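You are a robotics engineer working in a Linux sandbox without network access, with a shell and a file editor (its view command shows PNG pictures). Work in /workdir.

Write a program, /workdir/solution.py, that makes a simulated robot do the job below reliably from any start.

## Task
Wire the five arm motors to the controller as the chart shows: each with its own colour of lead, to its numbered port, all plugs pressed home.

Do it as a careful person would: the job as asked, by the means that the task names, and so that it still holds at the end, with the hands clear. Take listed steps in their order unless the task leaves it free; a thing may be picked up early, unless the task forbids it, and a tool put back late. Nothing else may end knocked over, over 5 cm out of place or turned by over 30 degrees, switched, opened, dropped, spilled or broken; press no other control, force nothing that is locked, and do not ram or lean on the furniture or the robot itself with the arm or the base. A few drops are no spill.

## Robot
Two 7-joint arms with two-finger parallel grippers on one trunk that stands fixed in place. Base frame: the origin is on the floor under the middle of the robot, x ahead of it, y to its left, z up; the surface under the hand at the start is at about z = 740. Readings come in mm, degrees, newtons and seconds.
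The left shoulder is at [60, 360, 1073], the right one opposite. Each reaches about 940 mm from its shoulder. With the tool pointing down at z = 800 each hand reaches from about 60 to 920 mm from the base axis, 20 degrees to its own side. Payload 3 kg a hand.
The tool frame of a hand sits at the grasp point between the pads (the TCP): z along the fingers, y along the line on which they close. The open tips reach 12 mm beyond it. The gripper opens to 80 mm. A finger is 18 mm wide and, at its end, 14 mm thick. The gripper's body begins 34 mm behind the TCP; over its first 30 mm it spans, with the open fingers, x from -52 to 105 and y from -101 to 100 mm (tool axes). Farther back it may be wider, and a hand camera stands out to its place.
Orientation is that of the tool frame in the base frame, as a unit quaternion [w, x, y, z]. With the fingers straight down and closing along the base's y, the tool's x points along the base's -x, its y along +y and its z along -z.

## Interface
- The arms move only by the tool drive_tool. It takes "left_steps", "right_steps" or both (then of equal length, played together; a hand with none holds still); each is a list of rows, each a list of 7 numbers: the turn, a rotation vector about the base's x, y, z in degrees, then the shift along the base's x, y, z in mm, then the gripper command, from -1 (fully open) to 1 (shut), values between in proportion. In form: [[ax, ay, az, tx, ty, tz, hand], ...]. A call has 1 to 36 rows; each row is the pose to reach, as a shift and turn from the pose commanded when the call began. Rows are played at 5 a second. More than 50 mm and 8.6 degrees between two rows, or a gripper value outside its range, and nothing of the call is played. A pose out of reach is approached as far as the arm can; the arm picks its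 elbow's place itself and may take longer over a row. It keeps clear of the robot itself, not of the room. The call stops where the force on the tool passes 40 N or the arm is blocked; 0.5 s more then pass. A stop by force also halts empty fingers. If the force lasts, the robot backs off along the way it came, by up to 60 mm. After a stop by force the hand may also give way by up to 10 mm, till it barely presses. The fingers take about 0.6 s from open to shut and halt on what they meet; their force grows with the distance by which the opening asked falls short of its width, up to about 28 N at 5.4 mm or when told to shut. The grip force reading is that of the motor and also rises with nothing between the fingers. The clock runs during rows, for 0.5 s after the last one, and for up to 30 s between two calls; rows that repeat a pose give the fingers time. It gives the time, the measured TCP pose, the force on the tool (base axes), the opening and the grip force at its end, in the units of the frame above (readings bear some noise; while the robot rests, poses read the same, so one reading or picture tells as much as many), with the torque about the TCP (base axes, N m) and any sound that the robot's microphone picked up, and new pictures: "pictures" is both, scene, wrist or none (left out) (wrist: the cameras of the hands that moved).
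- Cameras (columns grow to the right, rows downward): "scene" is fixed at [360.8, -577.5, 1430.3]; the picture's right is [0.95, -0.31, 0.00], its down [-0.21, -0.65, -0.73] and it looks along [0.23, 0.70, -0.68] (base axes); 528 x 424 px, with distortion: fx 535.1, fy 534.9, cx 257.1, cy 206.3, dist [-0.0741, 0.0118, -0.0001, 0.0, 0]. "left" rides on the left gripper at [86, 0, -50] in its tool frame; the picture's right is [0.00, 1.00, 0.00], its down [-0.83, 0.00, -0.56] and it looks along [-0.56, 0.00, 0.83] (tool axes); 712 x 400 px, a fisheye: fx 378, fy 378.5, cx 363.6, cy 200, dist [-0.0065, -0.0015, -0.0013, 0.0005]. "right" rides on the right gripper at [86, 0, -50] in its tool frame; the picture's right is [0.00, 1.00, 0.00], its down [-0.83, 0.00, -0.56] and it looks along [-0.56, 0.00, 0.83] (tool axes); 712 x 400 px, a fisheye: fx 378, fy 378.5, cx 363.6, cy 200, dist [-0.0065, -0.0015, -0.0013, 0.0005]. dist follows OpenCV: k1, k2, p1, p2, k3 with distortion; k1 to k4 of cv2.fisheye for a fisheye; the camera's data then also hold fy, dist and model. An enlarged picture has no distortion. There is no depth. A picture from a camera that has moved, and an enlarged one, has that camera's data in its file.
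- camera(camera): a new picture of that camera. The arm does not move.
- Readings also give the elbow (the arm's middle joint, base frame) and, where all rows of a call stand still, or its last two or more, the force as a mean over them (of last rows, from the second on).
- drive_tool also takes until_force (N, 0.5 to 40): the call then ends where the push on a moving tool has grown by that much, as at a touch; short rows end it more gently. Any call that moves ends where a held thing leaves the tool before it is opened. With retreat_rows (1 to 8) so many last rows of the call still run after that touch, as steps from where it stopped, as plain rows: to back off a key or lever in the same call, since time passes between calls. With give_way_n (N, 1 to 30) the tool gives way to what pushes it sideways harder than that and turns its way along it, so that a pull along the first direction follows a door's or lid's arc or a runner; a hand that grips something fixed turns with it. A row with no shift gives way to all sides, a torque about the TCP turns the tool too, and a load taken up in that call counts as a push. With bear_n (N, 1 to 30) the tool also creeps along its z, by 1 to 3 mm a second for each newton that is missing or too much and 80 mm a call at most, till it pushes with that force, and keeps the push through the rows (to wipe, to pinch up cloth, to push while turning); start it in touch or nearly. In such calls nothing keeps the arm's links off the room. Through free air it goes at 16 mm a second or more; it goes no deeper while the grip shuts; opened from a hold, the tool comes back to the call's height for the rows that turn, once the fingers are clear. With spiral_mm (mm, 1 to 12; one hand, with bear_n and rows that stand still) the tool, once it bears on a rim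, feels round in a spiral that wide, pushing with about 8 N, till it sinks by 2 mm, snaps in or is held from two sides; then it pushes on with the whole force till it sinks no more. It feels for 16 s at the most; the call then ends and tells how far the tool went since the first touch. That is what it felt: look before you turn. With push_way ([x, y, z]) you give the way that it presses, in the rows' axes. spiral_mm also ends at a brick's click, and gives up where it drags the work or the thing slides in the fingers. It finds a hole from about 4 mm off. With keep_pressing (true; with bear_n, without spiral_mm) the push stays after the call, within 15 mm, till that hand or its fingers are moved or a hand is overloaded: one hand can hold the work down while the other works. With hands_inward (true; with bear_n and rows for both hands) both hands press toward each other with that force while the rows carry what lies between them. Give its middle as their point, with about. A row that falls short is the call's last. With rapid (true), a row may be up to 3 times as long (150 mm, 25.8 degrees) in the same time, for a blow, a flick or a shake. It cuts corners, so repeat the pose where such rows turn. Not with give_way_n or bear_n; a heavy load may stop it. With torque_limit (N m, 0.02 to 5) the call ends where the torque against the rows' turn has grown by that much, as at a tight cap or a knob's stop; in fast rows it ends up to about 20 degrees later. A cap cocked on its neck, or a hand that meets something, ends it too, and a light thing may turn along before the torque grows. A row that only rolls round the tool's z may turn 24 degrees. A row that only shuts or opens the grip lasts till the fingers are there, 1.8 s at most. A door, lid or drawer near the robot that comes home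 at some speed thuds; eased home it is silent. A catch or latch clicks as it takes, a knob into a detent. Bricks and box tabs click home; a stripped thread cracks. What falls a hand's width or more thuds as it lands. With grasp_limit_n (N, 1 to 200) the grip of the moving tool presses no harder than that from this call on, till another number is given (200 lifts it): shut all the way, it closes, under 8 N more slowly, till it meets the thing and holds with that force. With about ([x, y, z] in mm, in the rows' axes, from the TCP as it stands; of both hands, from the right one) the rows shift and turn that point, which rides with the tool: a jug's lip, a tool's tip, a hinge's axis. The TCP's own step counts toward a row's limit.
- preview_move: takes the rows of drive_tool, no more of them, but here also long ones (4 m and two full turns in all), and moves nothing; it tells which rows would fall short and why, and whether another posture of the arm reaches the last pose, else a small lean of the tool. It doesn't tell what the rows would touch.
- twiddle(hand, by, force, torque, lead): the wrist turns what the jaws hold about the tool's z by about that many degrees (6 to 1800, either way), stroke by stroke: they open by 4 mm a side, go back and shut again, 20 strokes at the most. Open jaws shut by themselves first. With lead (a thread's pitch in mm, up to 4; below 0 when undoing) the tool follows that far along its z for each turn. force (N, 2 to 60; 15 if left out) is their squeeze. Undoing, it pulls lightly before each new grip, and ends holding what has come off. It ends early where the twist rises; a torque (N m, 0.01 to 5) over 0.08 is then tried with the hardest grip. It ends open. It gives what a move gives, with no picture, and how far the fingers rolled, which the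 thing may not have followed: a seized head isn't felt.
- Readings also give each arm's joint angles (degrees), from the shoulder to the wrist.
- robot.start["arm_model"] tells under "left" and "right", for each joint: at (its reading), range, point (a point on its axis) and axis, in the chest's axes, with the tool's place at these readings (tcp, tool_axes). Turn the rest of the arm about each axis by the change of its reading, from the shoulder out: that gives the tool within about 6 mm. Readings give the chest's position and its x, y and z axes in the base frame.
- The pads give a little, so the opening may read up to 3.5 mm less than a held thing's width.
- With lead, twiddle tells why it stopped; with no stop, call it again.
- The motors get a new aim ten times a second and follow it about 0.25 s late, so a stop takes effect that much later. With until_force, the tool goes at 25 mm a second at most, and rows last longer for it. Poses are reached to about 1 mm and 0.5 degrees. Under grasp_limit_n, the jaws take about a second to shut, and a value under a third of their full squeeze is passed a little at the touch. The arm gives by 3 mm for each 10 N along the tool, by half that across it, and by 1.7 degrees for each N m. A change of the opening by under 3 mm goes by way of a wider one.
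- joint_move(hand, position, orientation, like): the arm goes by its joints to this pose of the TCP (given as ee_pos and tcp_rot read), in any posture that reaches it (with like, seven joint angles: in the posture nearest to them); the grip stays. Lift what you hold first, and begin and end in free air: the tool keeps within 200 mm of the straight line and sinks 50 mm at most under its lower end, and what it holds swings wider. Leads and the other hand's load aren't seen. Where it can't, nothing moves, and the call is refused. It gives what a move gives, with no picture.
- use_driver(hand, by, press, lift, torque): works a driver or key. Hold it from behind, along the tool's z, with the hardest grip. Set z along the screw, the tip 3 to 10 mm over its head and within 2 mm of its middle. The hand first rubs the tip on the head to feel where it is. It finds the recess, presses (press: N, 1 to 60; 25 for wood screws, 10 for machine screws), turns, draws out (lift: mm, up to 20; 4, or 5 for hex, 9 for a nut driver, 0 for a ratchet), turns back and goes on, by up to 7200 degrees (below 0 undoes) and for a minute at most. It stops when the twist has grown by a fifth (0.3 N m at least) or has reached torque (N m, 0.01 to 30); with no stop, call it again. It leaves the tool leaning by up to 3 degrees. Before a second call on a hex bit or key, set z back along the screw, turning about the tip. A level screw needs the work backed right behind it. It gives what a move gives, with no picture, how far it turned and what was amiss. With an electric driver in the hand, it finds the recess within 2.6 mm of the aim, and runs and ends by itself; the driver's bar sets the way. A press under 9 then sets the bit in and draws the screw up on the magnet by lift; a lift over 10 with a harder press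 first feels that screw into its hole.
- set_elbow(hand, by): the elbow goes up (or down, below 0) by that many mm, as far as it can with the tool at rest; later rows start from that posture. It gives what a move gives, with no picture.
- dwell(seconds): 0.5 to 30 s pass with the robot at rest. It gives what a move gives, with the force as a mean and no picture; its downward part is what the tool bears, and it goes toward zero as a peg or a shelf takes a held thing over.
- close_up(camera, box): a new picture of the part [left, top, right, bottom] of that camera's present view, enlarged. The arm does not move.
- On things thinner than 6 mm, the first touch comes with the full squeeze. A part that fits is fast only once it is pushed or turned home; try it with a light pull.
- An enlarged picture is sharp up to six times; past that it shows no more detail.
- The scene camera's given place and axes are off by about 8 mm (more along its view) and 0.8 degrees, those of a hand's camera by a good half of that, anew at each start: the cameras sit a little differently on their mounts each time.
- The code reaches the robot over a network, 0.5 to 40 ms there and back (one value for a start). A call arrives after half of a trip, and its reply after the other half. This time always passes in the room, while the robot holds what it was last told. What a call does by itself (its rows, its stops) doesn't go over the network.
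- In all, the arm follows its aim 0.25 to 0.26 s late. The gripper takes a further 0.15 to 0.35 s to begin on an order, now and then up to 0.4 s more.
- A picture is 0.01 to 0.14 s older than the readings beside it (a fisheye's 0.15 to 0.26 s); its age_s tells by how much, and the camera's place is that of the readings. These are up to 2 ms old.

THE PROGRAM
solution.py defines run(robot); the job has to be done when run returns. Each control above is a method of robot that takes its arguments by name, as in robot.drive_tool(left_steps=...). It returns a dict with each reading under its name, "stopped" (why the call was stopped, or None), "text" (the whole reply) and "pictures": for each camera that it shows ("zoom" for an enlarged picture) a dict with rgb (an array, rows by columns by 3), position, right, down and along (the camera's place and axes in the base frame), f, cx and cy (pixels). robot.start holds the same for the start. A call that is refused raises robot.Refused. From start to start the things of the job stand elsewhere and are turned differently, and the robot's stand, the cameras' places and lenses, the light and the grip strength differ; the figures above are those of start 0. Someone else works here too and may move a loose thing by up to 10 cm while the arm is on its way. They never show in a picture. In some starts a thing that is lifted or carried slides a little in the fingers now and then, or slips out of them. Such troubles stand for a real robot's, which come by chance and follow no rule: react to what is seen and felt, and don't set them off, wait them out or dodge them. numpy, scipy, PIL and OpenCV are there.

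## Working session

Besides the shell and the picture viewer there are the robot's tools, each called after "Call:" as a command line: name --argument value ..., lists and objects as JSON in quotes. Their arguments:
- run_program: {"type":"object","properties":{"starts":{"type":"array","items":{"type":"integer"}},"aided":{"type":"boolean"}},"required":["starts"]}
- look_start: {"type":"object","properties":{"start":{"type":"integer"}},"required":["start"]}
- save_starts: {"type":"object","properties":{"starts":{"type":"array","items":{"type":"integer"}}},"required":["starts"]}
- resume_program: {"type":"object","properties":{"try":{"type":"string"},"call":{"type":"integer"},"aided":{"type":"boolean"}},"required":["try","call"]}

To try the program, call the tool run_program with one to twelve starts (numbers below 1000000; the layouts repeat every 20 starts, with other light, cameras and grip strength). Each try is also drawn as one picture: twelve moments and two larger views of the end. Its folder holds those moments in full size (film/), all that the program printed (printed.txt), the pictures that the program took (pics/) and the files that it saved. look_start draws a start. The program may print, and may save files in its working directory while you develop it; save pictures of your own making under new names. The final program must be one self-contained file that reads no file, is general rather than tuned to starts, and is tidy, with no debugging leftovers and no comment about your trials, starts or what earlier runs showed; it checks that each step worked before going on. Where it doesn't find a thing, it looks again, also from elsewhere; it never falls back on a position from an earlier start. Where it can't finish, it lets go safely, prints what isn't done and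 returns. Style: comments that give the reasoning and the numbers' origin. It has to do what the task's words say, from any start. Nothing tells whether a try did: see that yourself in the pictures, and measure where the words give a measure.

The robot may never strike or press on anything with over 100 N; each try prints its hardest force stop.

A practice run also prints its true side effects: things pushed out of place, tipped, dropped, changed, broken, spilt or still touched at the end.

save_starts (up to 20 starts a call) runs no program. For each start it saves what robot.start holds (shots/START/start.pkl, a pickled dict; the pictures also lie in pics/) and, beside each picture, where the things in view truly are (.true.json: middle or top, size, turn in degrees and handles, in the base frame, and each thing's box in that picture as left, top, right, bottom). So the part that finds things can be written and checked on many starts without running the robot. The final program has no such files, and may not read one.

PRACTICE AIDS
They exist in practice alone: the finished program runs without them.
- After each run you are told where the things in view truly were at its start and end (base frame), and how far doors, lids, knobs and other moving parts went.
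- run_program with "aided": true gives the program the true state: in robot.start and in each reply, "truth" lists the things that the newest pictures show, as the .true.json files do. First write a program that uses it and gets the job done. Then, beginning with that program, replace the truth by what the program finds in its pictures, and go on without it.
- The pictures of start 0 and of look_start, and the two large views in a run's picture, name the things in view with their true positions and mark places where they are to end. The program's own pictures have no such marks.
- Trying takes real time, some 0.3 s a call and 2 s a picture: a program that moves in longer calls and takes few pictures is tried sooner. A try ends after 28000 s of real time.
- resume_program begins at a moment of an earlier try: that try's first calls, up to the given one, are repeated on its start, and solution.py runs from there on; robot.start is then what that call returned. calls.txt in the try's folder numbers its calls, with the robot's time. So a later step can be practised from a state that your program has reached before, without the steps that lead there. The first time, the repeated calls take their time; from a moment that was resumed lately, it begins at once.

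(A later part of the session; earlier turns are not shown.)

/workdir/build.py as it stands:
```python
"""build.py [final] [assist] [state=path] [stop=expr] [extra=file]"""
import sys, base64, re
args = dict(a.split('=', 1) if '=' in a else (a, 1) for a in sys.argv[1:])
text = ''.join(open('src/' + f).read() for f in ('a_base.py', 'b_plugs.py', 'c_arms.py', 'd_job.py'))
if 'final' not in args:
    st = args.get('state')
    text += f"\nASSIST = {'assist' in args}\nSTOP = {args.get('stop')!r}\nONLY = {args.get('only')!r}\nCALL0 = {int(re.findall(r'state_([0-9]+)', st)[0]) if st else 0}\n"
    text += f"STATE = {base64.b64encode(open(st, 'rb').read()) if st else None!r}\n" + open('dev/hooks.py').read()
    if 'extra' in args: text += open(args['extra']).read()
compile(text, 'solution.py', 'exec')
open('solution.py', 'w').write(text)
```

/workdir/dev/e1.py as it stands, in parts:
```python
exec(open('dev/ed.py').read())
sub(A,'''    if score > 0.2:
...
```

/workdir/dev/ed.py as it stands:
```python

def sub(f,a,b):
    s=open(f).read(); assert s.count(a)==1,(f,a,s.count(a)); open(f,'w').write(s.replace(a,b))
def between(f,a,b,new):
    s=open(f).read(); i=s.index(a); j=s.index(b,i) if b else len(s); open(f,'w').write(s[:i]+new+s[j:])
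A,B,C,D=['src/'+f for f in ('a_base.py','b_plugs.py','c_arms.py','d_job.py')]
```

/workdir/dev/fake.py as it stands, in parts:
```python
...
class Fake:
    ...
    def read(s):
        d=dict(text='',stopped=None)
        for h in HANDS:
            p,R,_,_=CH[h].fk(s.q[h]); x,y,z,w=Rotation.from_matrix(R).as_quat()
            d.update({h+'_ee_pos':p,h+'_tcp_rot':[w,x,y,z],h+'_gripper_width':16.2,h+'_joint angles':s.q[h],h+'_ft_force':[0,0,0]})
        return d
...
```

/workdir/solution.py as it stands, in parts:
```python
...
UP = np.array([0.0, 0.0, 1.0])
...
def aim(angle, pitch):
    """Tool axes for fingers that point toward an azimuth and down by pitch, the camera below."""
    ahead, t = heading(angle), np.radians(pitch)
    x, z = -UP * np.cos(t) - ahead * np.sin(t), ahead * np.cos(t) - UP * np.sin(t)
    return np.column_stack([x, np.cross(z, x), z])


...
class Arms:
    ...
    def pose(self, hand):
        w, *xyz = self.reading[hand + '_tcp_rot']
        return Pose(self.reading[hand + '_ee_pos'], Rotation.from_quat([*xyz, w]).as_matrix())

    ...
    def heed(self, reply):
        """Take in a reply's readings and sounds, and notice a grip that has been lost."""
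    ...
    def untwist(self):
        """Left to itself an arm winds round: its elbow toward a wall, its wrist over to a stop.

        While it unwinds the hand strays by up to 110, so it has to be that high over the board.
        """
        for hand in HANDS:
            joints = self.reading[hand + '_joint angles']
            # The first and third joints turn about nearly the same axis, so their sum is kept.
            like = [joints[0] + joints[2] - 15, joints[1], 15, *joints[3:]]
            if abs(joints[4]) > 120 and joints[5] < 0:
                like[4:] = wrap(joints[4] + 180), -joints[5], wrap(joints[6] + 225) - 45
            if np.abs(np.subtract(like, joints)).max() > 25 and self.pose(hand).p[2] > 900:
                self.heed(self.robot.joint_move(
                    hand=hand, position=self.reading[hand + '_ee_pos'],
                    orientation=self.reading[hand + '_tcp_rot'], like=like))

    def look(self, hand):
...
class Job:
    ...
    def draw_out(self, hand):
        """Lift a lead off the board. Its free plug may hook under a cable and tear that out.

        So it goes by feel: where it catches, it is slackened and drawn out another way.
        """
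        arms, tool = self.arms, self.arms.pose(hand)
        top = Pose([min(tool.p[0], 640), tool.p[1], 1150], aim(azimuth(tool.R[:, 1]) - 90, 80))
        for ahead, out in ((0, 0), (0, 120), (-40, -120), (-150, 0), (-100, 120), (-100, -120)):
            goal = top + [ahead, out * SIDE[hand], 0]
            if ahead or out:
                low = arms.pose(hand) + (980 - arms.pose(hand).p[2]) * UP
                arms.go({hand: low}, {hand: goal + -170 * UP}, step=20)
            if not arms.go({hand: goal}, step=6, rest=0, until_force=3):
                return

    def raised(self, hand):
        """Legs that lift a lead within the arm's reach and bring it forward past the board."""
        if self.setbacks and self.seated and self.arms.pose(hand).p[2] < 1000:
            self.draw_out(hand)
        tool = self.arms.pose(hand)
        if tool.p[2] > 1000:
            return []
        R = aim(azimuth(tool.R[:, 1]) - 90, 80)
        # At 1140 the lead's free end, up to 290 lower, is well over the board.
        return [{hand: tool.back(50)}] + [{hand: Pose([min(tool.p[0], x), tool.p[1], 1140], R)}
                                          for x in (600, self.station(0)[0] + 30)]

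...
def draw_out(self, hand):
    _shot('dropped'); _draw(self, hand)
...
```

```bash
cd /workdir; cat src/a_base.py
```

```text
"""Wire five arm motors to their controller, as the chart on the table shows.

A lead lies flat, but its plugs go into the sockets from above, so both plugs need a new grip.
For each lead the arm that will reach its port is the "port hand", the other the "motor hand":

1. The port hand lifts the lead by one plug, so that the other plug hangs nose down.
2. The motor hand takes the hanging plug from the side and offers its rear to the port hand,
   which lets the first plug go and grips this one from behind.
3. The motor hand takes the plug that now hangs, slanting, so that it can set it from the front.
4. The port hand presses its plug into the port, then the motor hand its plug into the motor.

The next step always follows from what the hands are felt to hold, so a slip only sets the
sequence back. A plug counts as home when its catch is heard, and all are looked at in the end.

Lengths are in mm, angles in degrees. The sizes of the board, the chart, the plugs and the
hanging cable are measured ones; their places come from the hands' cameras.
"""
import itertools

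import cv2
import numpy as np
from scipy.ndimage import uniform_filter1d
from scipy.optimize import least_squares, linear_sum_assignment
from scipy.signal import fftconvolve
from scipy.spatial.transform import Rotation

HANDS = ('left', 'right')
SIDE = {'left': 1, 'right': -1}
OTHER = {'left': 'right', 'right': 'left'}
UP = np.array([0.0, 0.0, 1.0])
COLOURS = ('red', 'yellow', 'green', 'blue', 'white')
MOTORS = ('WAIST', 'SHOULDER', 'ELBOW', 'WRIST', 'GRIPPER')
PORTS = ('1', '2', '3', '4', '5')

# Board frame: origin in the rim of the middle motor's socket, x toward the controller, z up.
# Motors and ports both count from the left, 62 apart; the rims are 50 above the table.
SOCKETS = {name: np.array([x, 62.0 * (2 - row), 0.0])
           for x, names in ((0, MOTORS), (109, PORTS)) for row, name in enumerate(names)}
BOARD_HEIGHT = 50
TABLE_Z = 740

# Plug frame: origin in the body's front face, z along the nose, y across the 17 mm width.
BODY, NOSE = 24.0, 7.7


class Trouble(Exception):
    """A step did not work; the job goes on from whatever the hands still hold."""


# ---------------------------------------------------------------------------------- geometry

def unit(v):
    return v / (np.linalg.norm(v, axis=-1, keepdims=True) + 1e-12)


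def turn(vector):
    """The matrix of a rotation vector."""
    return Rotation.from_rotvec(vector, degrees=True).as_matrix()


def rotvec(R):
    return Rotation.from_matrix(R).as_rotvec(degrees=True)


def heading(angle):
    return np.array([np.cos(np.radians(angle)), np.sin(np.radians(angle)), 0.0])


def azimuth(v):
    return np.degrees(np.arctan2(v[1], v[0]))


def elevation(v):
    return np.degrees(np.arctan2(v[2], np.hypot(v[0], v[1])))


def wrap(angle, period=360):
    return (angle + period / 2) % period - period / 2


def aim(angle, pitch):
    """Tool axes for fingers that point toward an azimuth and down by pitch, the camera below."""
    ahead, t = heading(angle), np.radians(pitch)
    x, z = -UP * np.cos(t) - ahead * np.sin(t), ahead * np.cos(t) - UP * np.sin(t)
    return np.column_stack([x, np.cross(z, x), z])


def inward(hand):
    """The azimuth from a hand's side toward the other."""
    return -90 * SIDE[hand]


def grid(*axes):
    return np.stack(np.meshgrid(*axes, indexing='ij'), -1).astype(float)


class Pose:
    """A frame's origin p and axes R; calling it carries points out of that frame."""

    def __init__(self, p, R=np.eye(3)):
        self.p, self.R = np.array(p, float), R

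    def __call__(self, points):
        return self.p + np.asarray(points) @ self.R.T

    def __matmul__(self, other):
        return Pose(self(other.p), self.R @ other.R)

    def __add__(self, shift):
        return Pose(self.p + shift, self.R)

    def inverse(self):
        return Pose(-self.p @ self.R, self.R.T)

    def back(self, distance):
        """Drawn back along its own z."""
        return self + -distance * self.R[:, 2]


def depth_in(points, low, high):
    """How far points lie inside a box; below zero outside it."""
    return np.minimum(points - low, np.subtract(high, points)).min(-1)


# ---------------------------------------------------------------------------------- pictures

class View:
    """A picture with its camera. seat: the mount's error (shift, turn) in the camera's axes."""

    def __init__(self, picture, seat=np.zeros(6)):
        self.picture, self.rgb = picture, picture['rgb']
        axes = np.array([picture[k] for k in ('right', 'down', 'along')], float).T
        self.position = picture['position'] + axes @ seat[:3]
        self.axes = axes @ turn(seat[3:])
        self.focal = np.array([picture['f'], picture.get('fy', picture['f'])])
        self.centre = np.array([picture['cx'], picture['cy']])

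    def project(self, points):
        X = (points - self.position) @ self.axes
        r = np.hypot(X[..., 0], X[..., 1]) + 1e-9
        k = self.picture.get('dist', (0, 0))
        if self.picture.get('model') == 'fisheye':
            t = np.arctan2(r, X[..., 2])
            spread = t * np.polyval([k[3], k[2], k[1], k[0], 1], t * t)
        else:
            t = r / np.maximum(X[..., 2], 1e-3)
            spread = t * np.polyval([k[1], k[0], 1], np.minimum(t * t, 1))
        return self.centre + self.focal * X[..., :2] * (spread / r)[..., None]

    def ray(self, pixel):
        """The line of sight through a pixel of an enlarged (undistorted) picture."""
        return self.axes @ unit(np.r_[(pixel - self.centre) / self.focal, 1.0])

    def scale(self, point):
        """Pixels for each mm at that point."""
        return self.focal[0] / np.linalg.norm(point - self.position)

    def sample(self, image, points):
        """The image's values where the points appear; NaN outside it."""
        uv = self.project(points).astype(np.float32)
        values = cv2.remap(image.astype(np.float32, copy=False), uv.reshape(-1, *uv.shape[-2:]),
                           None, cv2.INTER_LINEAR, borderValue=(np.nan,) * 4)
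        return values.reshape(uv.shape[:-1] + image.shape[2:])


def tint(rgb, colour):
    """How much each pixel has a lead's colour, 0 to 1. Ratios keep shade from mattering."""
    r, g, b = np.moveaxis(rgb.astype(np.float32), -1, 0)
    total = r + g + b + 30
    # The second number is the excess that the lead's plastic shows. The other terms keep out
    # orange, bare wood and the mat's bluish green. White is what has no other colour.
    excess, full = {'red': (r - np.maximum(g, b) - 2 * np.abs(g - b), 0.3),
                    'yellow': (np.minimum(r, g) - b - 0.5 * np.abs(r - g) - 0.06 * total, 0.2),
                    'green': (g - np.maximum(r, b) - 0.7 * np.maximum(b - r, 0), 0.17),
                    'blue': (b - np.maximum(r, g) - 0.03 * total, 0.16),
                    'white': (total, 4)}[colour]
    return np.clip(excess / total / full, 0, 1)


def correlate(image, pattern):
    return fftconvolve(image, pattern[::-1, ::-1].conj(), 'valid').real


def blobs(mask, least_width):
    """Areas and centres (column, row) of the mask's parts that are at least that many px wide."""
    disc = cv2.getStructuringElement(cv2.MORPH_ELLIPSE, (int(least_width) | 1,) * 2)
    solid = cv2.morphologyEx(mask.astype(np.uint8), cv2.MORPH_OPEN, disc)
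    _, _, stats, centres = cv2.connectedComponentsWithStats(solid)
    return zip(stats[1:, cv2.CC_STAT_AREA], centres[1:])


# --------------------------------------------------------------------------- board and chart

# Lowest and highest corners in the board's frame.
MOTOR_ROW = ([-24, -145, -50], [18, 145, 0])
CONTROLLER = ([79, -148, -50], [133, 148, 0])


def search(points, rate, middle, span, steps):
    """The best rated upright pose for a pattern of points, and its rating.

    middle and span are x, y and yaw, steps the first grid's; finer grids follow round the best.
    """
    best, span, steps = (np.array(v, float) for v in (middle, span, steps))
    for _ in range(3):
        tried = best + grid(*map(np.arange, -span, span + 1e-6, steps)).reshape(-1, 3)
        turned = points @ turn(tried[:, 2:] * UP).transpose(0, 2, 1)
        score = np.nan_to_num(rate(turned + (tried * [1, 1, 0])[:, None]), nan=-1)
        best, span, steps = tried[score.argmax()], 2 * steps, steps / 3
    return Pose(best * [1, 1, 0], turn(best[2] * UP)), score.max()


def find_board(views):
    """The board's pose to about 15 mm: two rows whose tops are dark in every view."""
    rows = 62 * np.arange(-2, 3)
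    # Pairs of points inside and outside an edge, off the print: both rears and both ends.
    edges = [(grid([7], rows), grid([28], rows)), (grid([118], rows), grid([146], rows))]
    edges += [(grid([-4, 6, 104, 113, 122], [134 * end]), grid([-4, 6, 104, 113, 122], [160 * end]))
              for end in (-1, 1)]
    points = np.c_[np.concatenate([side.reshape(5, 2) for edge in edges for side in edge]),
                   np.full(40, TABLE_Z + BOARD_HEIGHT)]
    images = []
    for view in views:
        _, g, b = np.moveaxis(view.rgb + 10.0, -1, 0)
        # The mat is nearly as dark as the motors, so its green counts as light too.
        light = np.log(np.clip(g, 55, 120)) + 2 * np.clip(1 - b / g, 0.05, 0.25)
        images.append(cv2.GaussianBlur(light, (0, 0), 4))

    def rate(world):
        light = np.fmax.reduce([view.sample(image, world) for view, image in zip(views, images)])
        contrast = np.diff(light.reshape(-1, 4, 2, 5), axis=2)[:, :, 0]
        return contrast.mean((1, 2)) - 0.5 * contrast.std((1, 2))

    # The search covers all of the table that both arms reach.
    place, score = search(points, rate, [600, 0, 0], [204, 300, 30], [12, 12, 6])
    if score < 0.2:  # a contrast of a fifth
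        raise Trouble('the board is not in sight')
    return place + (TABLE_Z + BOARD_HEIGHT) * UP


def find_socket(view, place, radius, sizes=(1,)):
    """The middle of a socket's bright rim (9.1 x 14.3, 0.85 wide) near a pose, or None."""
    pitch = 0.25
    n = int(radius / pitch)
    # The picture is laid flat on the rims' plane and correlated with a drawn rim of each size.
    plane = grid(np.arange(-26 - n, 27 + n), np.arange(-37 - n, 38 + n), [0])[:, :, 0] * pitch
    flat = view.sample(view.rgb[..., 0], place(plane))
    if np.isnan(flat).mean() > 0.6:
        return None
    flat, scores = np.nan_to_num(flat).astype(float), []
    for size in sizes:
        outside = (np.abs(plane[n:-n, n:-n, :2]) / size - [4.55, 7.15]).max(-1)
        band = 1.0 * ((outside > -1) & (outside < 1.5))
        rim = np.clip(1.4 - np.abs(outside + 0.425) / 0.5, 0, 1)
        rim = band * (rim - np.average(rim, weights=band))
        spread = correlate(flat ** 2 + 1, band) - correlate(flat, band) ** 2 / band.sum()
        scores.append(correlate(flat, rim) / np.sqrt(spread * (rim ** 2).sum()))
    score = max(scores, key=np.max)
    i, j = np.unravel_index(score.argmax(), score.shape)
    if score[i, j] < 0.65 or not (0 < i < 2 * n and 0 < j < 2 * n):
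        return None
    # A parabola through the peak gives the fraction of a step.
    peak = [(c - a) / (2 * (2 * b - a - c) + 1e-9)
            for a, b, c in (score[i - 1:i + 2, j], score[i, j - 1:j + 2])]
    return place([(i + peak[0] - n) * pitch, (j + peak[1] - n) * pitch, 0])


def calibrate(board, pictures):
    """The board's exact pose and both cameras' seats, from (hand, picture) pairs of the board.

    A seat error turns with the hand and the board does not, which tells the two apart.
    """
    def unpack(x):
        return (Pose(board.p + x[:3], turn(x[3] * UP) @ board.R),
                {'left': x[4:10], 'right': x[10:16]}, x[16:].reshape(-1, 3))

    def misses(x):
        # Each term is scaled by its error: a rim is found to about 0.12, a picture's pose and the
        # table's height are good to about 0.4, and a camera's seat to 8 mm and 0.6 degrees.
        place, seats, wobble = unpack(x)
        terms = [wobble.ravel() / 0.4, [x[2] / 0.4], x[4:16] / np.tile([8, 8, 8, 0.6, 0.6, 0.6], 2)]
        for (hand, picture), shift, rims in zip(pictures, wobble, sightings):
            view = View(picture, seats[hand])
            off = view.project(place(rims[:, :3]) + shift) - rims[:, 3:]
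            terms.append(off.ravel() / view.scale(place.p) / 0.12)
        return np.concatenate(terms)

    x = np.zeros(16 + 3 * len(pictures))
    # At first a camera may sit 12 mm too high or low, which changes a rim's size by 6 %.
    for radius, sizes in ((26, (0.95, 1, 1.05)), (4, (1,))):
        place, seats, _ = unpack(x)
        sightings = []
        for hand, picture in pictures:
            view = View(picture, seats[hand])
            rims = [(socket, find_socket(view, place @ Pose(socket), radius, sizes))
                    for socket in SOCKETS.values()]
            sightings.append(np.reshape([[*socket, *view.project(rim)] for socket, rim in rims
                                         if rim is not None], (-1, 5)))
        if min(sum(len(rims) for (owner, _), rims in zip(pictures, sightings) if owner == hand)
               for hand in HANDS) < 8:
            raise Trouble('too few sockets are seen')
        for loss in ('soft_l1', 'cauchy'):
            x = least_squares(misses, x, loss=loss, f_scale=2, max_nfev=25).x
    return unpack(x)[:2]


# The chart is an A3 sheet that leans back by 28. Chart frame: origin under the middle of the
# sheet, x to the rear, y to the reader's left. ROWS are measured up the sheet.
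SLOPE = np.array([np.sin(np.radians(28)), 0, np.cos(np.radians(28))])
ROWS = 209 - 44.5 * np.arange(5)


def on_sheet(right, up):
    """A grid of points on the sheet, in the chart's frame."""
    across, along = np.meshgrid(right, up)
    return along[..., None] * SLOPE - across[..., None] * np.array([0, 1, 0])


def find_chart(views, board):
    """The chart's pose, by its column of colour bars and of digits on even paper."""
    ink = on_sheet([-50, -30, -10, 80, 100, 121, 165], ROWS).reshape(-1, 3)
    paper = np.concatenate([on_sheet([-203, -64, 137, 195], ROWS).reshape(-1, 3),
                            on_sheet([-45, 35, 115], ROWS - 18).reshape(-1, 3),
                            on_sheet([-45, 115], ROWS + 18).reshape(-1, 3)])
    images = [cv2.GaussianBlur(np.log(view.rgb.min(-1) + 15.0), (0, 0), 1.5) for view in views]

    def rate(world):
        light = np.array([view.sample(image, world) for view, image in zip(views, images)])
        dark, even = np.split(np.nan_to_num(light, nan=4.0), [len(ink)], -1)
        return (even.mean(-1) - dark.mean(-1) - 0.5 * even.std(-1)).mean(0)

    table = (board.p[2] - BOARD_HEIGHT) * UP
    place, score = search(np.concatenate([ink, paper]) + table, rate,
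                          [*board([270, 0, 0])[:2], 0], [140, 276, 30], [10, 12, 6])
    if score < 0.3:
        raise Trouble('the chart is not in sight')
    return place + table


def glyphs(ink, shape):
    """The ink's bounding box at a standard size, ready to be correlated."""
    rows, columns = np.flatnonzero(ink.sum(1) > 1), np.flatnonzero(ink.sum(0) > 1)
    if min(len(rows), len(columns)) < 3:
        return np.zeros(shape[0] * shape[1])
    box = ink[rows[0]:rows[-1] + 1, columns[0]:columns[-1] + 1].astype(np.float32)
    box = cv2.GaussianBlur(cv2.resize(box, shape, interpolation=cv2.INTER_AREA), (0, 0), 1.2)
    return unit(box.ravel() - box.mean())


def likeness(cell, words, shape):
    """How well the print in a cell of the chart matches each of the words."""
    grey = np.nan_to_num(cell.mean(-1))
    seen = glyphs(grey < np.percentile(grey, [5, 90]).mean(), shape)
    # The chart's letters have no serifs, but its 1 has a foot.
    drawn = [cv2.putText(np.zeros((80, 400), np.uint8), word, (10, 62),
                         cv2.FONT_HERSHEY_COMPLEX if word == '1' else cv2.FONT_HERSHEY_SIMPLEX,
                         2, 1, 7) for word in words]
    return [seen @ glyphs(ink, shape) for ink in drawn]


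def read_chart(views, chart):
    """[(motor, colour, port)]. Each value is used once, which settles doubtful ones."""
    scores = np.zeros((3, 5, 5))
    for view, (row, up) in itertools.product(views, enumerate(ROWS)):
        def cell(left, right, half):
            sheet = on_sheet(np.arange(left, right, 0.5), up - np.arange(-half, half, 0.5))
            return view.sample(view.rgb, chart(sheet))
        bar = np.nan_to_num(cell(85, 120, 6))  # beside the colour's name
        scores[0, row] += likeness(cell(-202, -63, 16), MOTORS, (80, 14))
        scores[1, row] += [tint(bar, colour).mean() for colour in COLOURS]
        scores[2, row] += likeness(cell(142, 190, 19), PORTS, (14, 20))
    picks = [linear_sum_assignment(score, maximize=True)[1] for score in scores]
    # Swapping any two rows' values must make the reading clearly worse.
    for score, pick in zip(scores / len(views), picks):
        chosen = score[:, pick]
        loss = chosen.diagonal() + chosen.diagonal()[:, None] - chosen - chosen.T
        if loss[~np.eye(5, dtype=bool)].min() < 0.1:
            raise Trouble('the chart cannot be read')
    return [(MOTORS[m], COLOURS[c], PORTS[p]) for m, c, p in zip(*picks)]


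def chart_depth(points, chart):
    """How far points lie inside the chart's stand (420 wide, 193 deep, 265 high)."""
    local = chart.inverse()(points)
    behind = local[..., 0] * SLOPE[2] - local[..., 2] * SLOPE[0]
    return np.minimum(behind, depth_in(local, [0, -210, -50], [193, 210, 265]))
```

```bash
cd /workdir; cat src/b_plugs.py
```

```text
# ------------------------------------------------------------------------------------- plugs

# Body, nose and the cable's black boot as rounded boxes: middle, half sizes, radius of the edges.
PARTS = (([0, 0, -BODY / 2], [6.35, 8.65, BODY / 2 + 0.15], 2.2),
         ([0, 0, NOSE / 2 - 2], [3.3, 5.6, NOSE / 2 + 2.1], 1.0),
         ([0, 0, -BODY - 3.5], [3.15, 3.15, 6.5], 3.15))
MIDDLE = [0, 0, -BODY / 2]


def swung(plug, R):
    """A plug turned about its body's middle, in its own axes."""
    return plug @ Pose(MIDDLE, R).back(-BODY / 2)


def plug_edges():
    """Places along all edges: the rounding's axis, its direction, both faces, radius, part."""
    rows = []
    for part, (middle, half, radius) in enumerate(PARTS):
        for a, b, c in ((0, 1, 2), (1, 2, 0), (2, 0, 1)):
            length = half[a] - radius - 0.5
            for sb, sc, t in itertools.product((-1, 1), (-1, 1), np.linspace(-1, 1, int(half[a]))):
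                along, one, two = np.eye(3)[[a, b, c]] * [[1], [sb], [sc]]
                core = (middle + along * t * length
                        + one * (half[b] - radius) + two * (half[c] - radius))
                if length > 0 and (part != 1 or core[2] > 0.5):  # the nose's root is in the body
                    rows.append((core, along, one, two, radius, part))
    return [np.array(column) for column in zip(*rows)]


EDGES = plug_edges()


def plug_outline(eyes):
    """Edge points, their normals across the line of sight and their weights, for each eye."""
    core, along, one, two, radius, part = EDGES
    sight = core - eyes[:, None]
    faces = ((sight * one).sum(-1) < 0).astype(int) + ((sight * two).sum(-1) < 0)
    normal = unit(np.cross(along, sight))
    normal *= np.sign((normal * (one + two)).sum(-1) + 1e-9)[..., None]
    points = core + radius[:, None] * np.where((faces == 1)[..., None], normal, unit(one + two))
    # An edge with one face in view is an outline; with two it is a crease, which shows less.
    weight = ((faces == 1) + 0.3 * (faces == 2) * (part < 2)) * np.linalg.norm(
        np.cross(along, unit(sight)), axis=-1)
    # A point is hidden where its line of sight passes through another part.
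    for k, (middle, half, _) in enumerate(PARTS):
        ends = [(np.add(middle, np.multiply(half, end)) - points) / (eyes[:, None] - points + 1e-9)
                for end in (-1, 1)]
        weight *= (part == k) | (np.minimum(*ends).max(-1).clip(0) > np.maximum(*ends).min(-1))
    return points, normal, weight


def nearest_edges(view, image, points, across):
    """How far along `across` (-1 to 1) an edge lies from each point, and how clear it is."""
    steps = np.linspace(-1, 1, 14)
    between = (steps[1:] + steps[:-1]) / 2
    profile = view.sample(image, points[:, :, None] + across[:, :, None] * steps[:, None])
    jump = np.nan_to_num(np.linalg.norm(np.diff(profile, axis=2), axis=-1))
    faint = 0.02 + 4 * np.percentile(jump, 25)  # less than this is shading or grain
    jump = np.maximum(jump - np.median(jump, axis=-1, keepdims=True), 0)
    best = (np.sqrt(jump) * np.exp(-between ** 2)).argmax(-1).clip(1, len(between) - 2)
    a, b, c = (np.take_along_axis(jump, best[..., None] + k, -1)[..., 0] for k in (-1, 0, 1))
    offset = between[best] + (steps[1] - steps[0]) * (c - a) / (a + b + c + 1e-6)
    return offset, 1 - 1 / (1 + ((a + b + c) / faint) ** 2)


def fit_plug(view, colour, seeds, slack, shows=None):
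    """(score, pose) of the plug that fits best; the score is its outline's share on clear edges.

    Each seed is drawn to ever nearer edges. slack: how far it is expected to be off, along and
    about the plug's axes. shows: tells which points are not covered by fingers or a socket.
    """
    p0, R0 = np.array([seed.p for seed in seeds]), np.array([seed.R for seed in seeds])
    p, R = p0, R0
    image = np.dstack([1.8 * np.log(view.rgb + np.float32(100)), 0.7 * tint(view.rgb, colour)])
    stiff = np.diag(1 / np.r_[slack[:3], np.radians(slack[3:])] ** 2)
    for reach, rounds, kept in ((4.5, 2, 40), (3, 2, 20), (2, 2, 10), (1.4, 2, 6), (1, 2, 6),
                                (0.7, 3, 1)):
        reach = max(reach, 3.5 / view.scale(p[0]))  # an edge is some 3 px wide
        blurred = cv2.GaussianBlur(image, (0, 0), max(0.5, 0.08 * reach * view.scale(p[0])))
        for _ in range(rounds):
            points, normal, weight = plug_outline(np.einsum('sji,sj->si', R, view.position - p))
            world = p[:, None] + points @ R.transpose(0, 2, 1)
            if shows:
                weight *= shows(world)
            offset, clear = nearest_edges(view, blurred, world,
                                          reach * normal @ R.transpose(0, 2, 1))
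            miss = offset = reach * offset
            J = np.concatenate([normal, np.cross(points, normal)], -1)
            drift = np.c_[np.einsum('sji,sj->si', R, p - p0),
                          np.radians(rotvec(R0.transpose(0, 2, 1) @ R))]
            # Least squares that trust stray edges less and less.
            for width in (0.6, 0.3, 0.2):
                trust = weight * clear / (1 + (miss / (width * reach)) ** 2) ** 2
                JW = J.transpose(0, 2, 1) * trust[:, None] / (0.7 * reach) ** 2
                move = np.linalg.solve(JW @ J + stiff,
                                       JW @ offset[..., None] - stiff @ drift[..., None])[..., 0]
                miss = offset - np.einsum('ski,si->sk', J, move)
            p, R = p + np.einsum('sij,sj->si', R, move[:, :3]), R @ turn(np.degrees(move[:, 3:]))
        score = (weight * clear * np.exp(-(miss / (0.3 * reach)) ** 2)).sum(1) / (weight.sum(1) + 1)
        p, R, p0, R0 = (array[np.argsort(-score)[:kept]] for array in (p, R, p0, R0))
    return score.max(), Pose(p[0], R[0])


def body_colour(view, plug):
    """The mean colour of a plug's body."""
    return view.sample(view.rgb, plug(grid([-2, 2], [-3, 0, 3], [-16, -12, -8]))).mean((0, 1, 2))


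def is_colour(rgb, colour):
    return max(COLOURS, key=lambda other: tint(rgb, other)) == colour


def edge_field(view, colour, shrink):
    """Two shrunk maps: the directions of edges, and how likely a plug's middle is there."""
    image = cv2.GaussianBlur(np.log(view.rgb + np.float32(20)), (0, 0), 1.2)
    # As a squared complex number a gradient keeps its direction and loses its sign.
    field = ((cv2.Scharr(image, -1, 1, 0) + 1j * cv2.Scharr(image, -1, 0, 1)) ** 2).sum(2)
    field /= abs(field) + 12 * np.median(abs(field)) + 0.01
    field = cv2.resize(np.dstack([field.real, field.imag, abs(field), tint(view.rgb, colour)]),
                       None, None, shrink, shrink, cv2.INTER_AREA)
    # A body is plain, unlike a poster, or has more of its colour than the thin cable can show.
    likely = np.maximum(1 - cv2.medianBlur(np.uint8(255 * field[..., 2]), 11) / 255,
                        2 * cv2.blur(field[..., 3], (11, 11)) - 0.5)
    field = cv2.GaussianBlur(field[..., :2], (0, 0), 0.9) @ np.complex64([1, 1j])
    # Without this cap the cable, which is all edge, would outshine the plug.
    return field / (abs(field) + 0.15), likely


def hanging_seeds(view, colour, guess, spread):
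    """Rough poses for a plug that hangs somewhere in the view, about as the guess does.

    White plugs hardly differ from a wall, but their edges are sharp. So outlines of many
    attitudes and sizes are slid over the directions of the picture's edges.
    """
    middle = guess(MIDDLE)
    centre, sight = view.project(middle), middle - view.position
    level = unit(np.cross(sight, UP))
    shrink = 0.8 / view.scale(middle)  # to 1.25 mm a pixel, so that a plug fits in 51 x 51
    field, likely = edge_field(view, colour, shrink)
    field, likely = np.pad(field, 20), likely[5:-5, 5:-5]  # middles keep 5 px from the border
    poses, matches = [], []
    for far, yaw, sway, nod in itertools.product(
            1.13 ** np.arange(-1 - spread, 2 + spread), (0, 45, 90, 135),
            12 * np.arange(-1 - 2 * spread, 2 + 2 * spread),
            20 * np.arange(-0.5 - spread, 1 + spread)):
        R = turn(sway * np.cross(level, UP) + nod * level) @ turn(yaw * UP) @ guess.R
        pose = Pose(view.position + far * sight, R).back(-BODY / 2)
        points, normal, weight = (part[0] for part in plug_outline(pose.inverse()([view.position])))
        at = view.project(pose(points))
        across = unit(view.project(pose(points + 0.1 * normal)) - at) @ [1, 1j]
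        pattern = np.zeros((51, 51), np.complex64)
        column, row = np.rint((at - centre) * shrink + 25).astype(int).clip(0, 50).T
        weight = weight * (2 - EDGES[1][:, 2])  # crosswise edges tell it from cable and wood grain
        np.add.at(pattern, (row, column), across ** 2 * weight / np.sqrt(weight.sum()))
        poses.append(pose)
        matches.append(correlate(field, pattern))
    pixels, seeds = grid(*map(np.arange, likely.shape)), []
    off = np.linalg.norm(pixels + 5 - centre[::-1] * shrink, axis=-1)
    matches = matches * np.float32(likely * np.exp(-(off / 110) ** 2))  # nearer is likelier
    # A lamp or a finger may match best, so the seeds are shared out among several places.
    for share in (40, 20, 15, 10, 10):
        peak = pixels.reshape(-1, 2)[matches.max(0).argmax()]
        near = np.linalg.norm(pixels - peak, axis=-1) < 18
        for k in np.argsort(-matches[:, near].max(1))[:share]:
            ray = view.ray((pixels[near][matches[k, near].argmax(), ::-1] + 5.5) / shrink)
            swing = turn(np.degrees(np.cross(unit(sight), ray)))
            seeds.append(Pose(view.position, swing) @ (poses[k] + -view.position))
        matches[:, near] = 0
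    return seeds


def hanging_plug(view, colour, guess):
    """(score, pose) of a plug that hangs free near the guess."""
    def fit(seeds, turn_slack):
        score, plug = fit_plug(view, colour, seeds, [12, 12, 12, 15, 15, turn_slack])
        return score * (1 if is_colour(body_colour(view, plug), colour) else 0.7), plug

    fits = []
    for spread in (1, 2):
        fits.append(fit(hanging_seeds(view, colour, guess, spread), 25))
        # A plug turned the other way has much the same outline, so all turns get a second chance.
        first = fits[-1][1]
        fits.append(fit([first @ Pose([0, 0, 0], turn(yaw * UP)) + far * (first.p - view.position)
                         for yaw in range(0, 180, 15) for far in (-0.05, 0, 0.05)], 15))
        # Nothing covers a hanging plug, so about two thirds of its outline should show.
        if max(score for score, _ in fits) >= 0.62:
            break
    return max(fits, key=lambda fit: fit[0])


def held_plug(view, colour, tool, last, slack, shifts=(0,), tilts=(0,)):
    """(score, pose) of a plug between the pads; it can only have slid or turned in their plane."""
    def shows(points):
        # A finger spoils an edge where the line of sight runs through it or along its pad.
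        ways = np.multiply.outer(np.arange(5, 40, 3), unit(view.position - points))
        sight = tool.inverse()(points + ways)
        sight[..., 1] = abs(sight[..., 1])
        return ((depth_in(sight, [-11, 7, -99], [11, 25, 13]).max(0) < 0)
                & np.isfinite(view.sample(view.rgb[..., 0], points)))

    seeds = [tool @ swung(last + [x, 0, z], turn([0, tilt, 0]))
             for x, z, tilt in itertools.product(shifts, shifts, tilts)]
    return fit_plug(view, colour, seeds, slack, shows)


def propped_plug(view, colour, flat):
    """(score, pose) of a plug that its cable holds up or rolls; from near, size tells height."""
    sight = unit(view.position - flat.p)
    seeds = [swung(flat, turn([0, tilt, 0]) @ turn(roll * UP)) + nearer * sight
             for tilt in (-30, 0, 30) for roll in (-45, 0, 45, 90) for nearer in (0, 12, 24)]
    score, plug = fit_plug(view, colour, seeds, [8, 8, 8, 20, 20, 25])
    # With more freedom any fit scores about 0.1 better, so it has to lean by 15 as well.
    return (score - 0.1) * (abs(elevation(plug.R[:, 0])) < 75), plug


def lying_plugs(view, colour, surface, dropped):
    """[(score, pose)] of that colour's plugs whose middles lie on a 1 mm grid of points.

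    Laid on that surface, a body's blob is centred whatever the viewpoint. White is brighter than
    mat and wood in its weakest channel, at a level that depends on the exposure.
    """
    if colour == 'white':
        flat, levels = view.sample(view.rgb.min(-1), surface), (55, 72, 94, 122, 158, 205)
    else:
        flat, levels = view.sample(tint(view.rgb, colour), surface), (0.3, 0.55)
    middles, found = [np.divide(flat.shape, 2)], []  # the grid is laid round the likeliest place
    for level in levels:
        # The cable is under 9 wide; a body covers 400 mm2 from above and more from a slant.
        for area, (j, i) in blobs(flat > level, 9):
            if 200 < area < 1300 and all(np.hypot(i - k, j - m) > 4 for k, m in middles):
                middles.append((i, j))
    for i, j in np.array(middles, int):
        if np.isnan(flat[i, j]):
            continue
        seeds = [Pose(surface[i, j], aim(angle, 0)).back(back - BODY / 2)
                 for angle in range(0, 360, 20) for back in (-2, 3, 8)]
        score, plug = fit_plug(view, colour, seeds, [0.5, 8, 8, 20, 2, 2])
        if dropped and np.linalg.norm(view.position - plug.p) < 200:
            score, plug = max((score, plug), propped_plug(view, colour, plug), key=lambda f: f[0])
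        body = body_colour(view, plug @ Pose([-3, 0, 0]))
        boot = view.sample(view.rgb, plug(grid([-2], [-1.5, 0, 1.5], [-27, -29, -31])))
        darker = np.log((body.max() + 10) / (boot.max(-1).min() + 10))
        # Wood grain or the mat's lines can feign half an outline, but no colour and no black boot.
        score += 0.3 * tint(body, colour) + 0.25 * min(darker, 1.5)
        if score > 0.8 and is_colour(body, colour):
            found.append((score, plug))
    return found


def standing(view, colour, home):
    """How far that colour's plug stands proud of a socket; None unless it is clearly seen there."""
    # A plug that is not latched stands 6 proud. Cables can feign a third of an outline.
    score, plug = fit_plug(view, colour, [home.back(proud) for proud in (0, 3.5, 7)],
                           [1, 1, 4, 2, 2, 2], lambda points: points[..., 2] > home.p[2] + 0.5)
    proud = plug.p[2] - home.p[2]
    clear = score > 0.45 and proud > -1.2 and is_colour(body_colour(view, plug), colour)
    return proud if clear else None
```

```bash
cd /workdir; cat > /tmp/e.py <<'EOF'
exec(open('dev/ed.py').read())
sub(A, "import itertools\n", "import contextlib\nimport itertools\n")
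sub(C, """                self.heed(self.robot.joint_move(
                    hand=hand, position=self.reading[hand + '_ee_pos'],
                    orientation=self.reading[hand + '_tcp_rot'], like=like))
""", """                with contextlib.suppress(self.robot.Refused):  # it can wait for more room
                    self.heed(self.robot.joint_move(
                        hand=hand, position=self.reading[hand + '_ee_pos'],
                        orientation=self.reading[hand + '_tcp_rot'], like=like))
""")
sub(D, "tool.p[1], 1150], aim(azimuth", "tool.p[1], 1180], aim(azimuth")
sub(D, "{hand: goal + -170 * UP}, step=20)", "{hand: goal + -200 * UP}, step=20)")
sub(D, """        if self.setbacks and self.seated and self.arms.pose(hand).p[2] < 1000:
            self.draw_out(hand)
""", """        x, _, z = self.arms.pose(hand).p
        # Over the board, the free end hangs among the cables from a hand as high as 1120.
        if self.setbacks and self.seated and z < (1120 if x > self.board.p[0] - 60 else 1000):
            self.draw_out(hand)
""")
EOF
python3 /tmp/e.py && python3 build.py final && wc solution.py && awk 'length>100' solution.py; python3 -m pyflakes solution.py 2>&1 | head; grep -n -i -E "trial|debug|start [0-9]|earlier run|truth|pickle|open\(" solution.py; cp solution.py final_v2.py; ls runs | tail -12; ls runs/040_start304
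```

```text
 1499  9755 74835 solution.py
python3.13: No module named pyflakes
039_start211
039_start216
039_start217
039_start220
040_start304
040_start311
040_start313
040_start317
040_start319
040_start320
041_start210
041_start317
013_calib_None.pkl
013_chart_None.pkl
017_lying_yellow.pkl
018_lying_yellow.pkl
020_lying_yellow.pkl
027_hang_yellow.pkl
029_hang_yellow.pkl
032_hang_yellow.pkl
035_hang_yellow.pkl
038_hang_yellow.pkl
043_held_yellow.pkl
051_hang_yellow.pkl
053_hang_yellow.pkl
056_hang_yellow.pkl
059_hang_yellow.pkl
062_held_yellow.pkl
068_hang_yellow.pkl
070_hang_yellow.pkl
073_hang_yellow.pkl
076_hang_yellow.pkl
080_held_yellow.pkl
082_aside_yellow.pkl
083_held_yellow.pkl
092_aside_yellow.pkl
093_held_yellow.pkl
104_lying_green.pkl
105_lying_green.pkl
107_lying_green.pkl
113_hang_green.pkl
115_hang_green.pkl
117_hang_green.pkl
120_hang_green.pkl
123_hang_green.pkl
126_hang_green.pkl
131_held_green.pkl
139_hang_green.pkl
141_hang_green.pkl
144_hang_green.pkl
147_hang_green.pkl
150_held_green.pkl
152_aside_green.pkl
153_held_green.pkl
161_aside_green.pkl
162_held_green.pkl
171_lying_white.pkl
172_lying_white.pkl
174_lying_white.pkl
180_hang_white.pkl
183_hang_white.pkl
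186_hang_white.pkl
193_hang_white.pkl
195_hang_white.pkl
197_hang_white.pkl
200_hang_white.pkl
205_held_white.pkl
214_hang_white.pkl
216_hang_white.pkl
219_hang_white.pkl
222_hang_white.pkl
226_held_white.pkl
228_aside_white.pkl
229_held_white.pkl
236_aside_white.pkl
237_held_white.pkl
247_lying_red.pkl
248_lying_red.pkl
250_lying_red.pkl
260_lying_red.pkl
261_lying_red.pkl
263_lying_red.pkl
265_lying_red.pkl
267_lying_red.pkl
269_lying_red.pkl
275_lying_red.pkl
276_lying_red.pkl
278_lying_red.pkl
280_lying_red.pkl
282_lying_red.pkl
291_hang_red.pkl
293_hang_red.pkl
296_hang_red.pkl
299_hang_red.pkl
305_held_red.pkl
313_hang_red.pkl
315_hang_red.pkl
318_hang_red.pkl
321_hang_red.pkl
324_held_red.pkl
326_aside_red.pkl
327_held_red.pkl
338_aside_red.pkl
339_held_red.pkl
348_lying_blue.pkl
349_lying_blue.pkl
351_lying_blue.pkl
359_hang_blue.pkl
362_hang_blue.pkl
365_hang_blue.pkl
370_held_blue.pkl
378_hang_blue.pkl
380_hang_blue.pkl
383_hang_blue.pkl
386_hang_blue.pkl
389_held_blue.pkl
391_aside_blue.pkl
392_held_blue.pkl
405_aside_blue.pkl
406_held_blue.pkl
420_home_green.pkl
421_home_red.pkl
422_home_white.pkl
423_home_yellow.pkl
424_home_blue.pkl
425_home_green.pkl
426_home_white.pkl
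427_home_yellow.pkl
428_home_red.pkl
429_home_blue.pkl
calls.txt
film
film.png
log.txt
pics
printed.txt
solution.py
state_101.pkl
state_110.pkl
state_128.pkl
state_13.pkl
state_136.pkl
state_149.pkl
state_159.pkl
state_168.pkl
state_177.pkl
state_188.pkl
state_190.pkl
state_202.pkl
state_211.pkl
state_225.pkl
state_234.pkl
state_24.pkl
state_244.pkl
state_258.pkl
state_273.pkl
state_288.pkl
state_302.pkl
state_310.pkl
state_323.pkl
state_336.pkl
state_345.pkl
state_356.pkl
state_367.pkl
state_375.pkl
state_388.pkl
state_40.pkl
state_403.pkl
state_48.pkl
state_61.pkl
state_65.pkl
state_79.pkl
state_90.pkl
```

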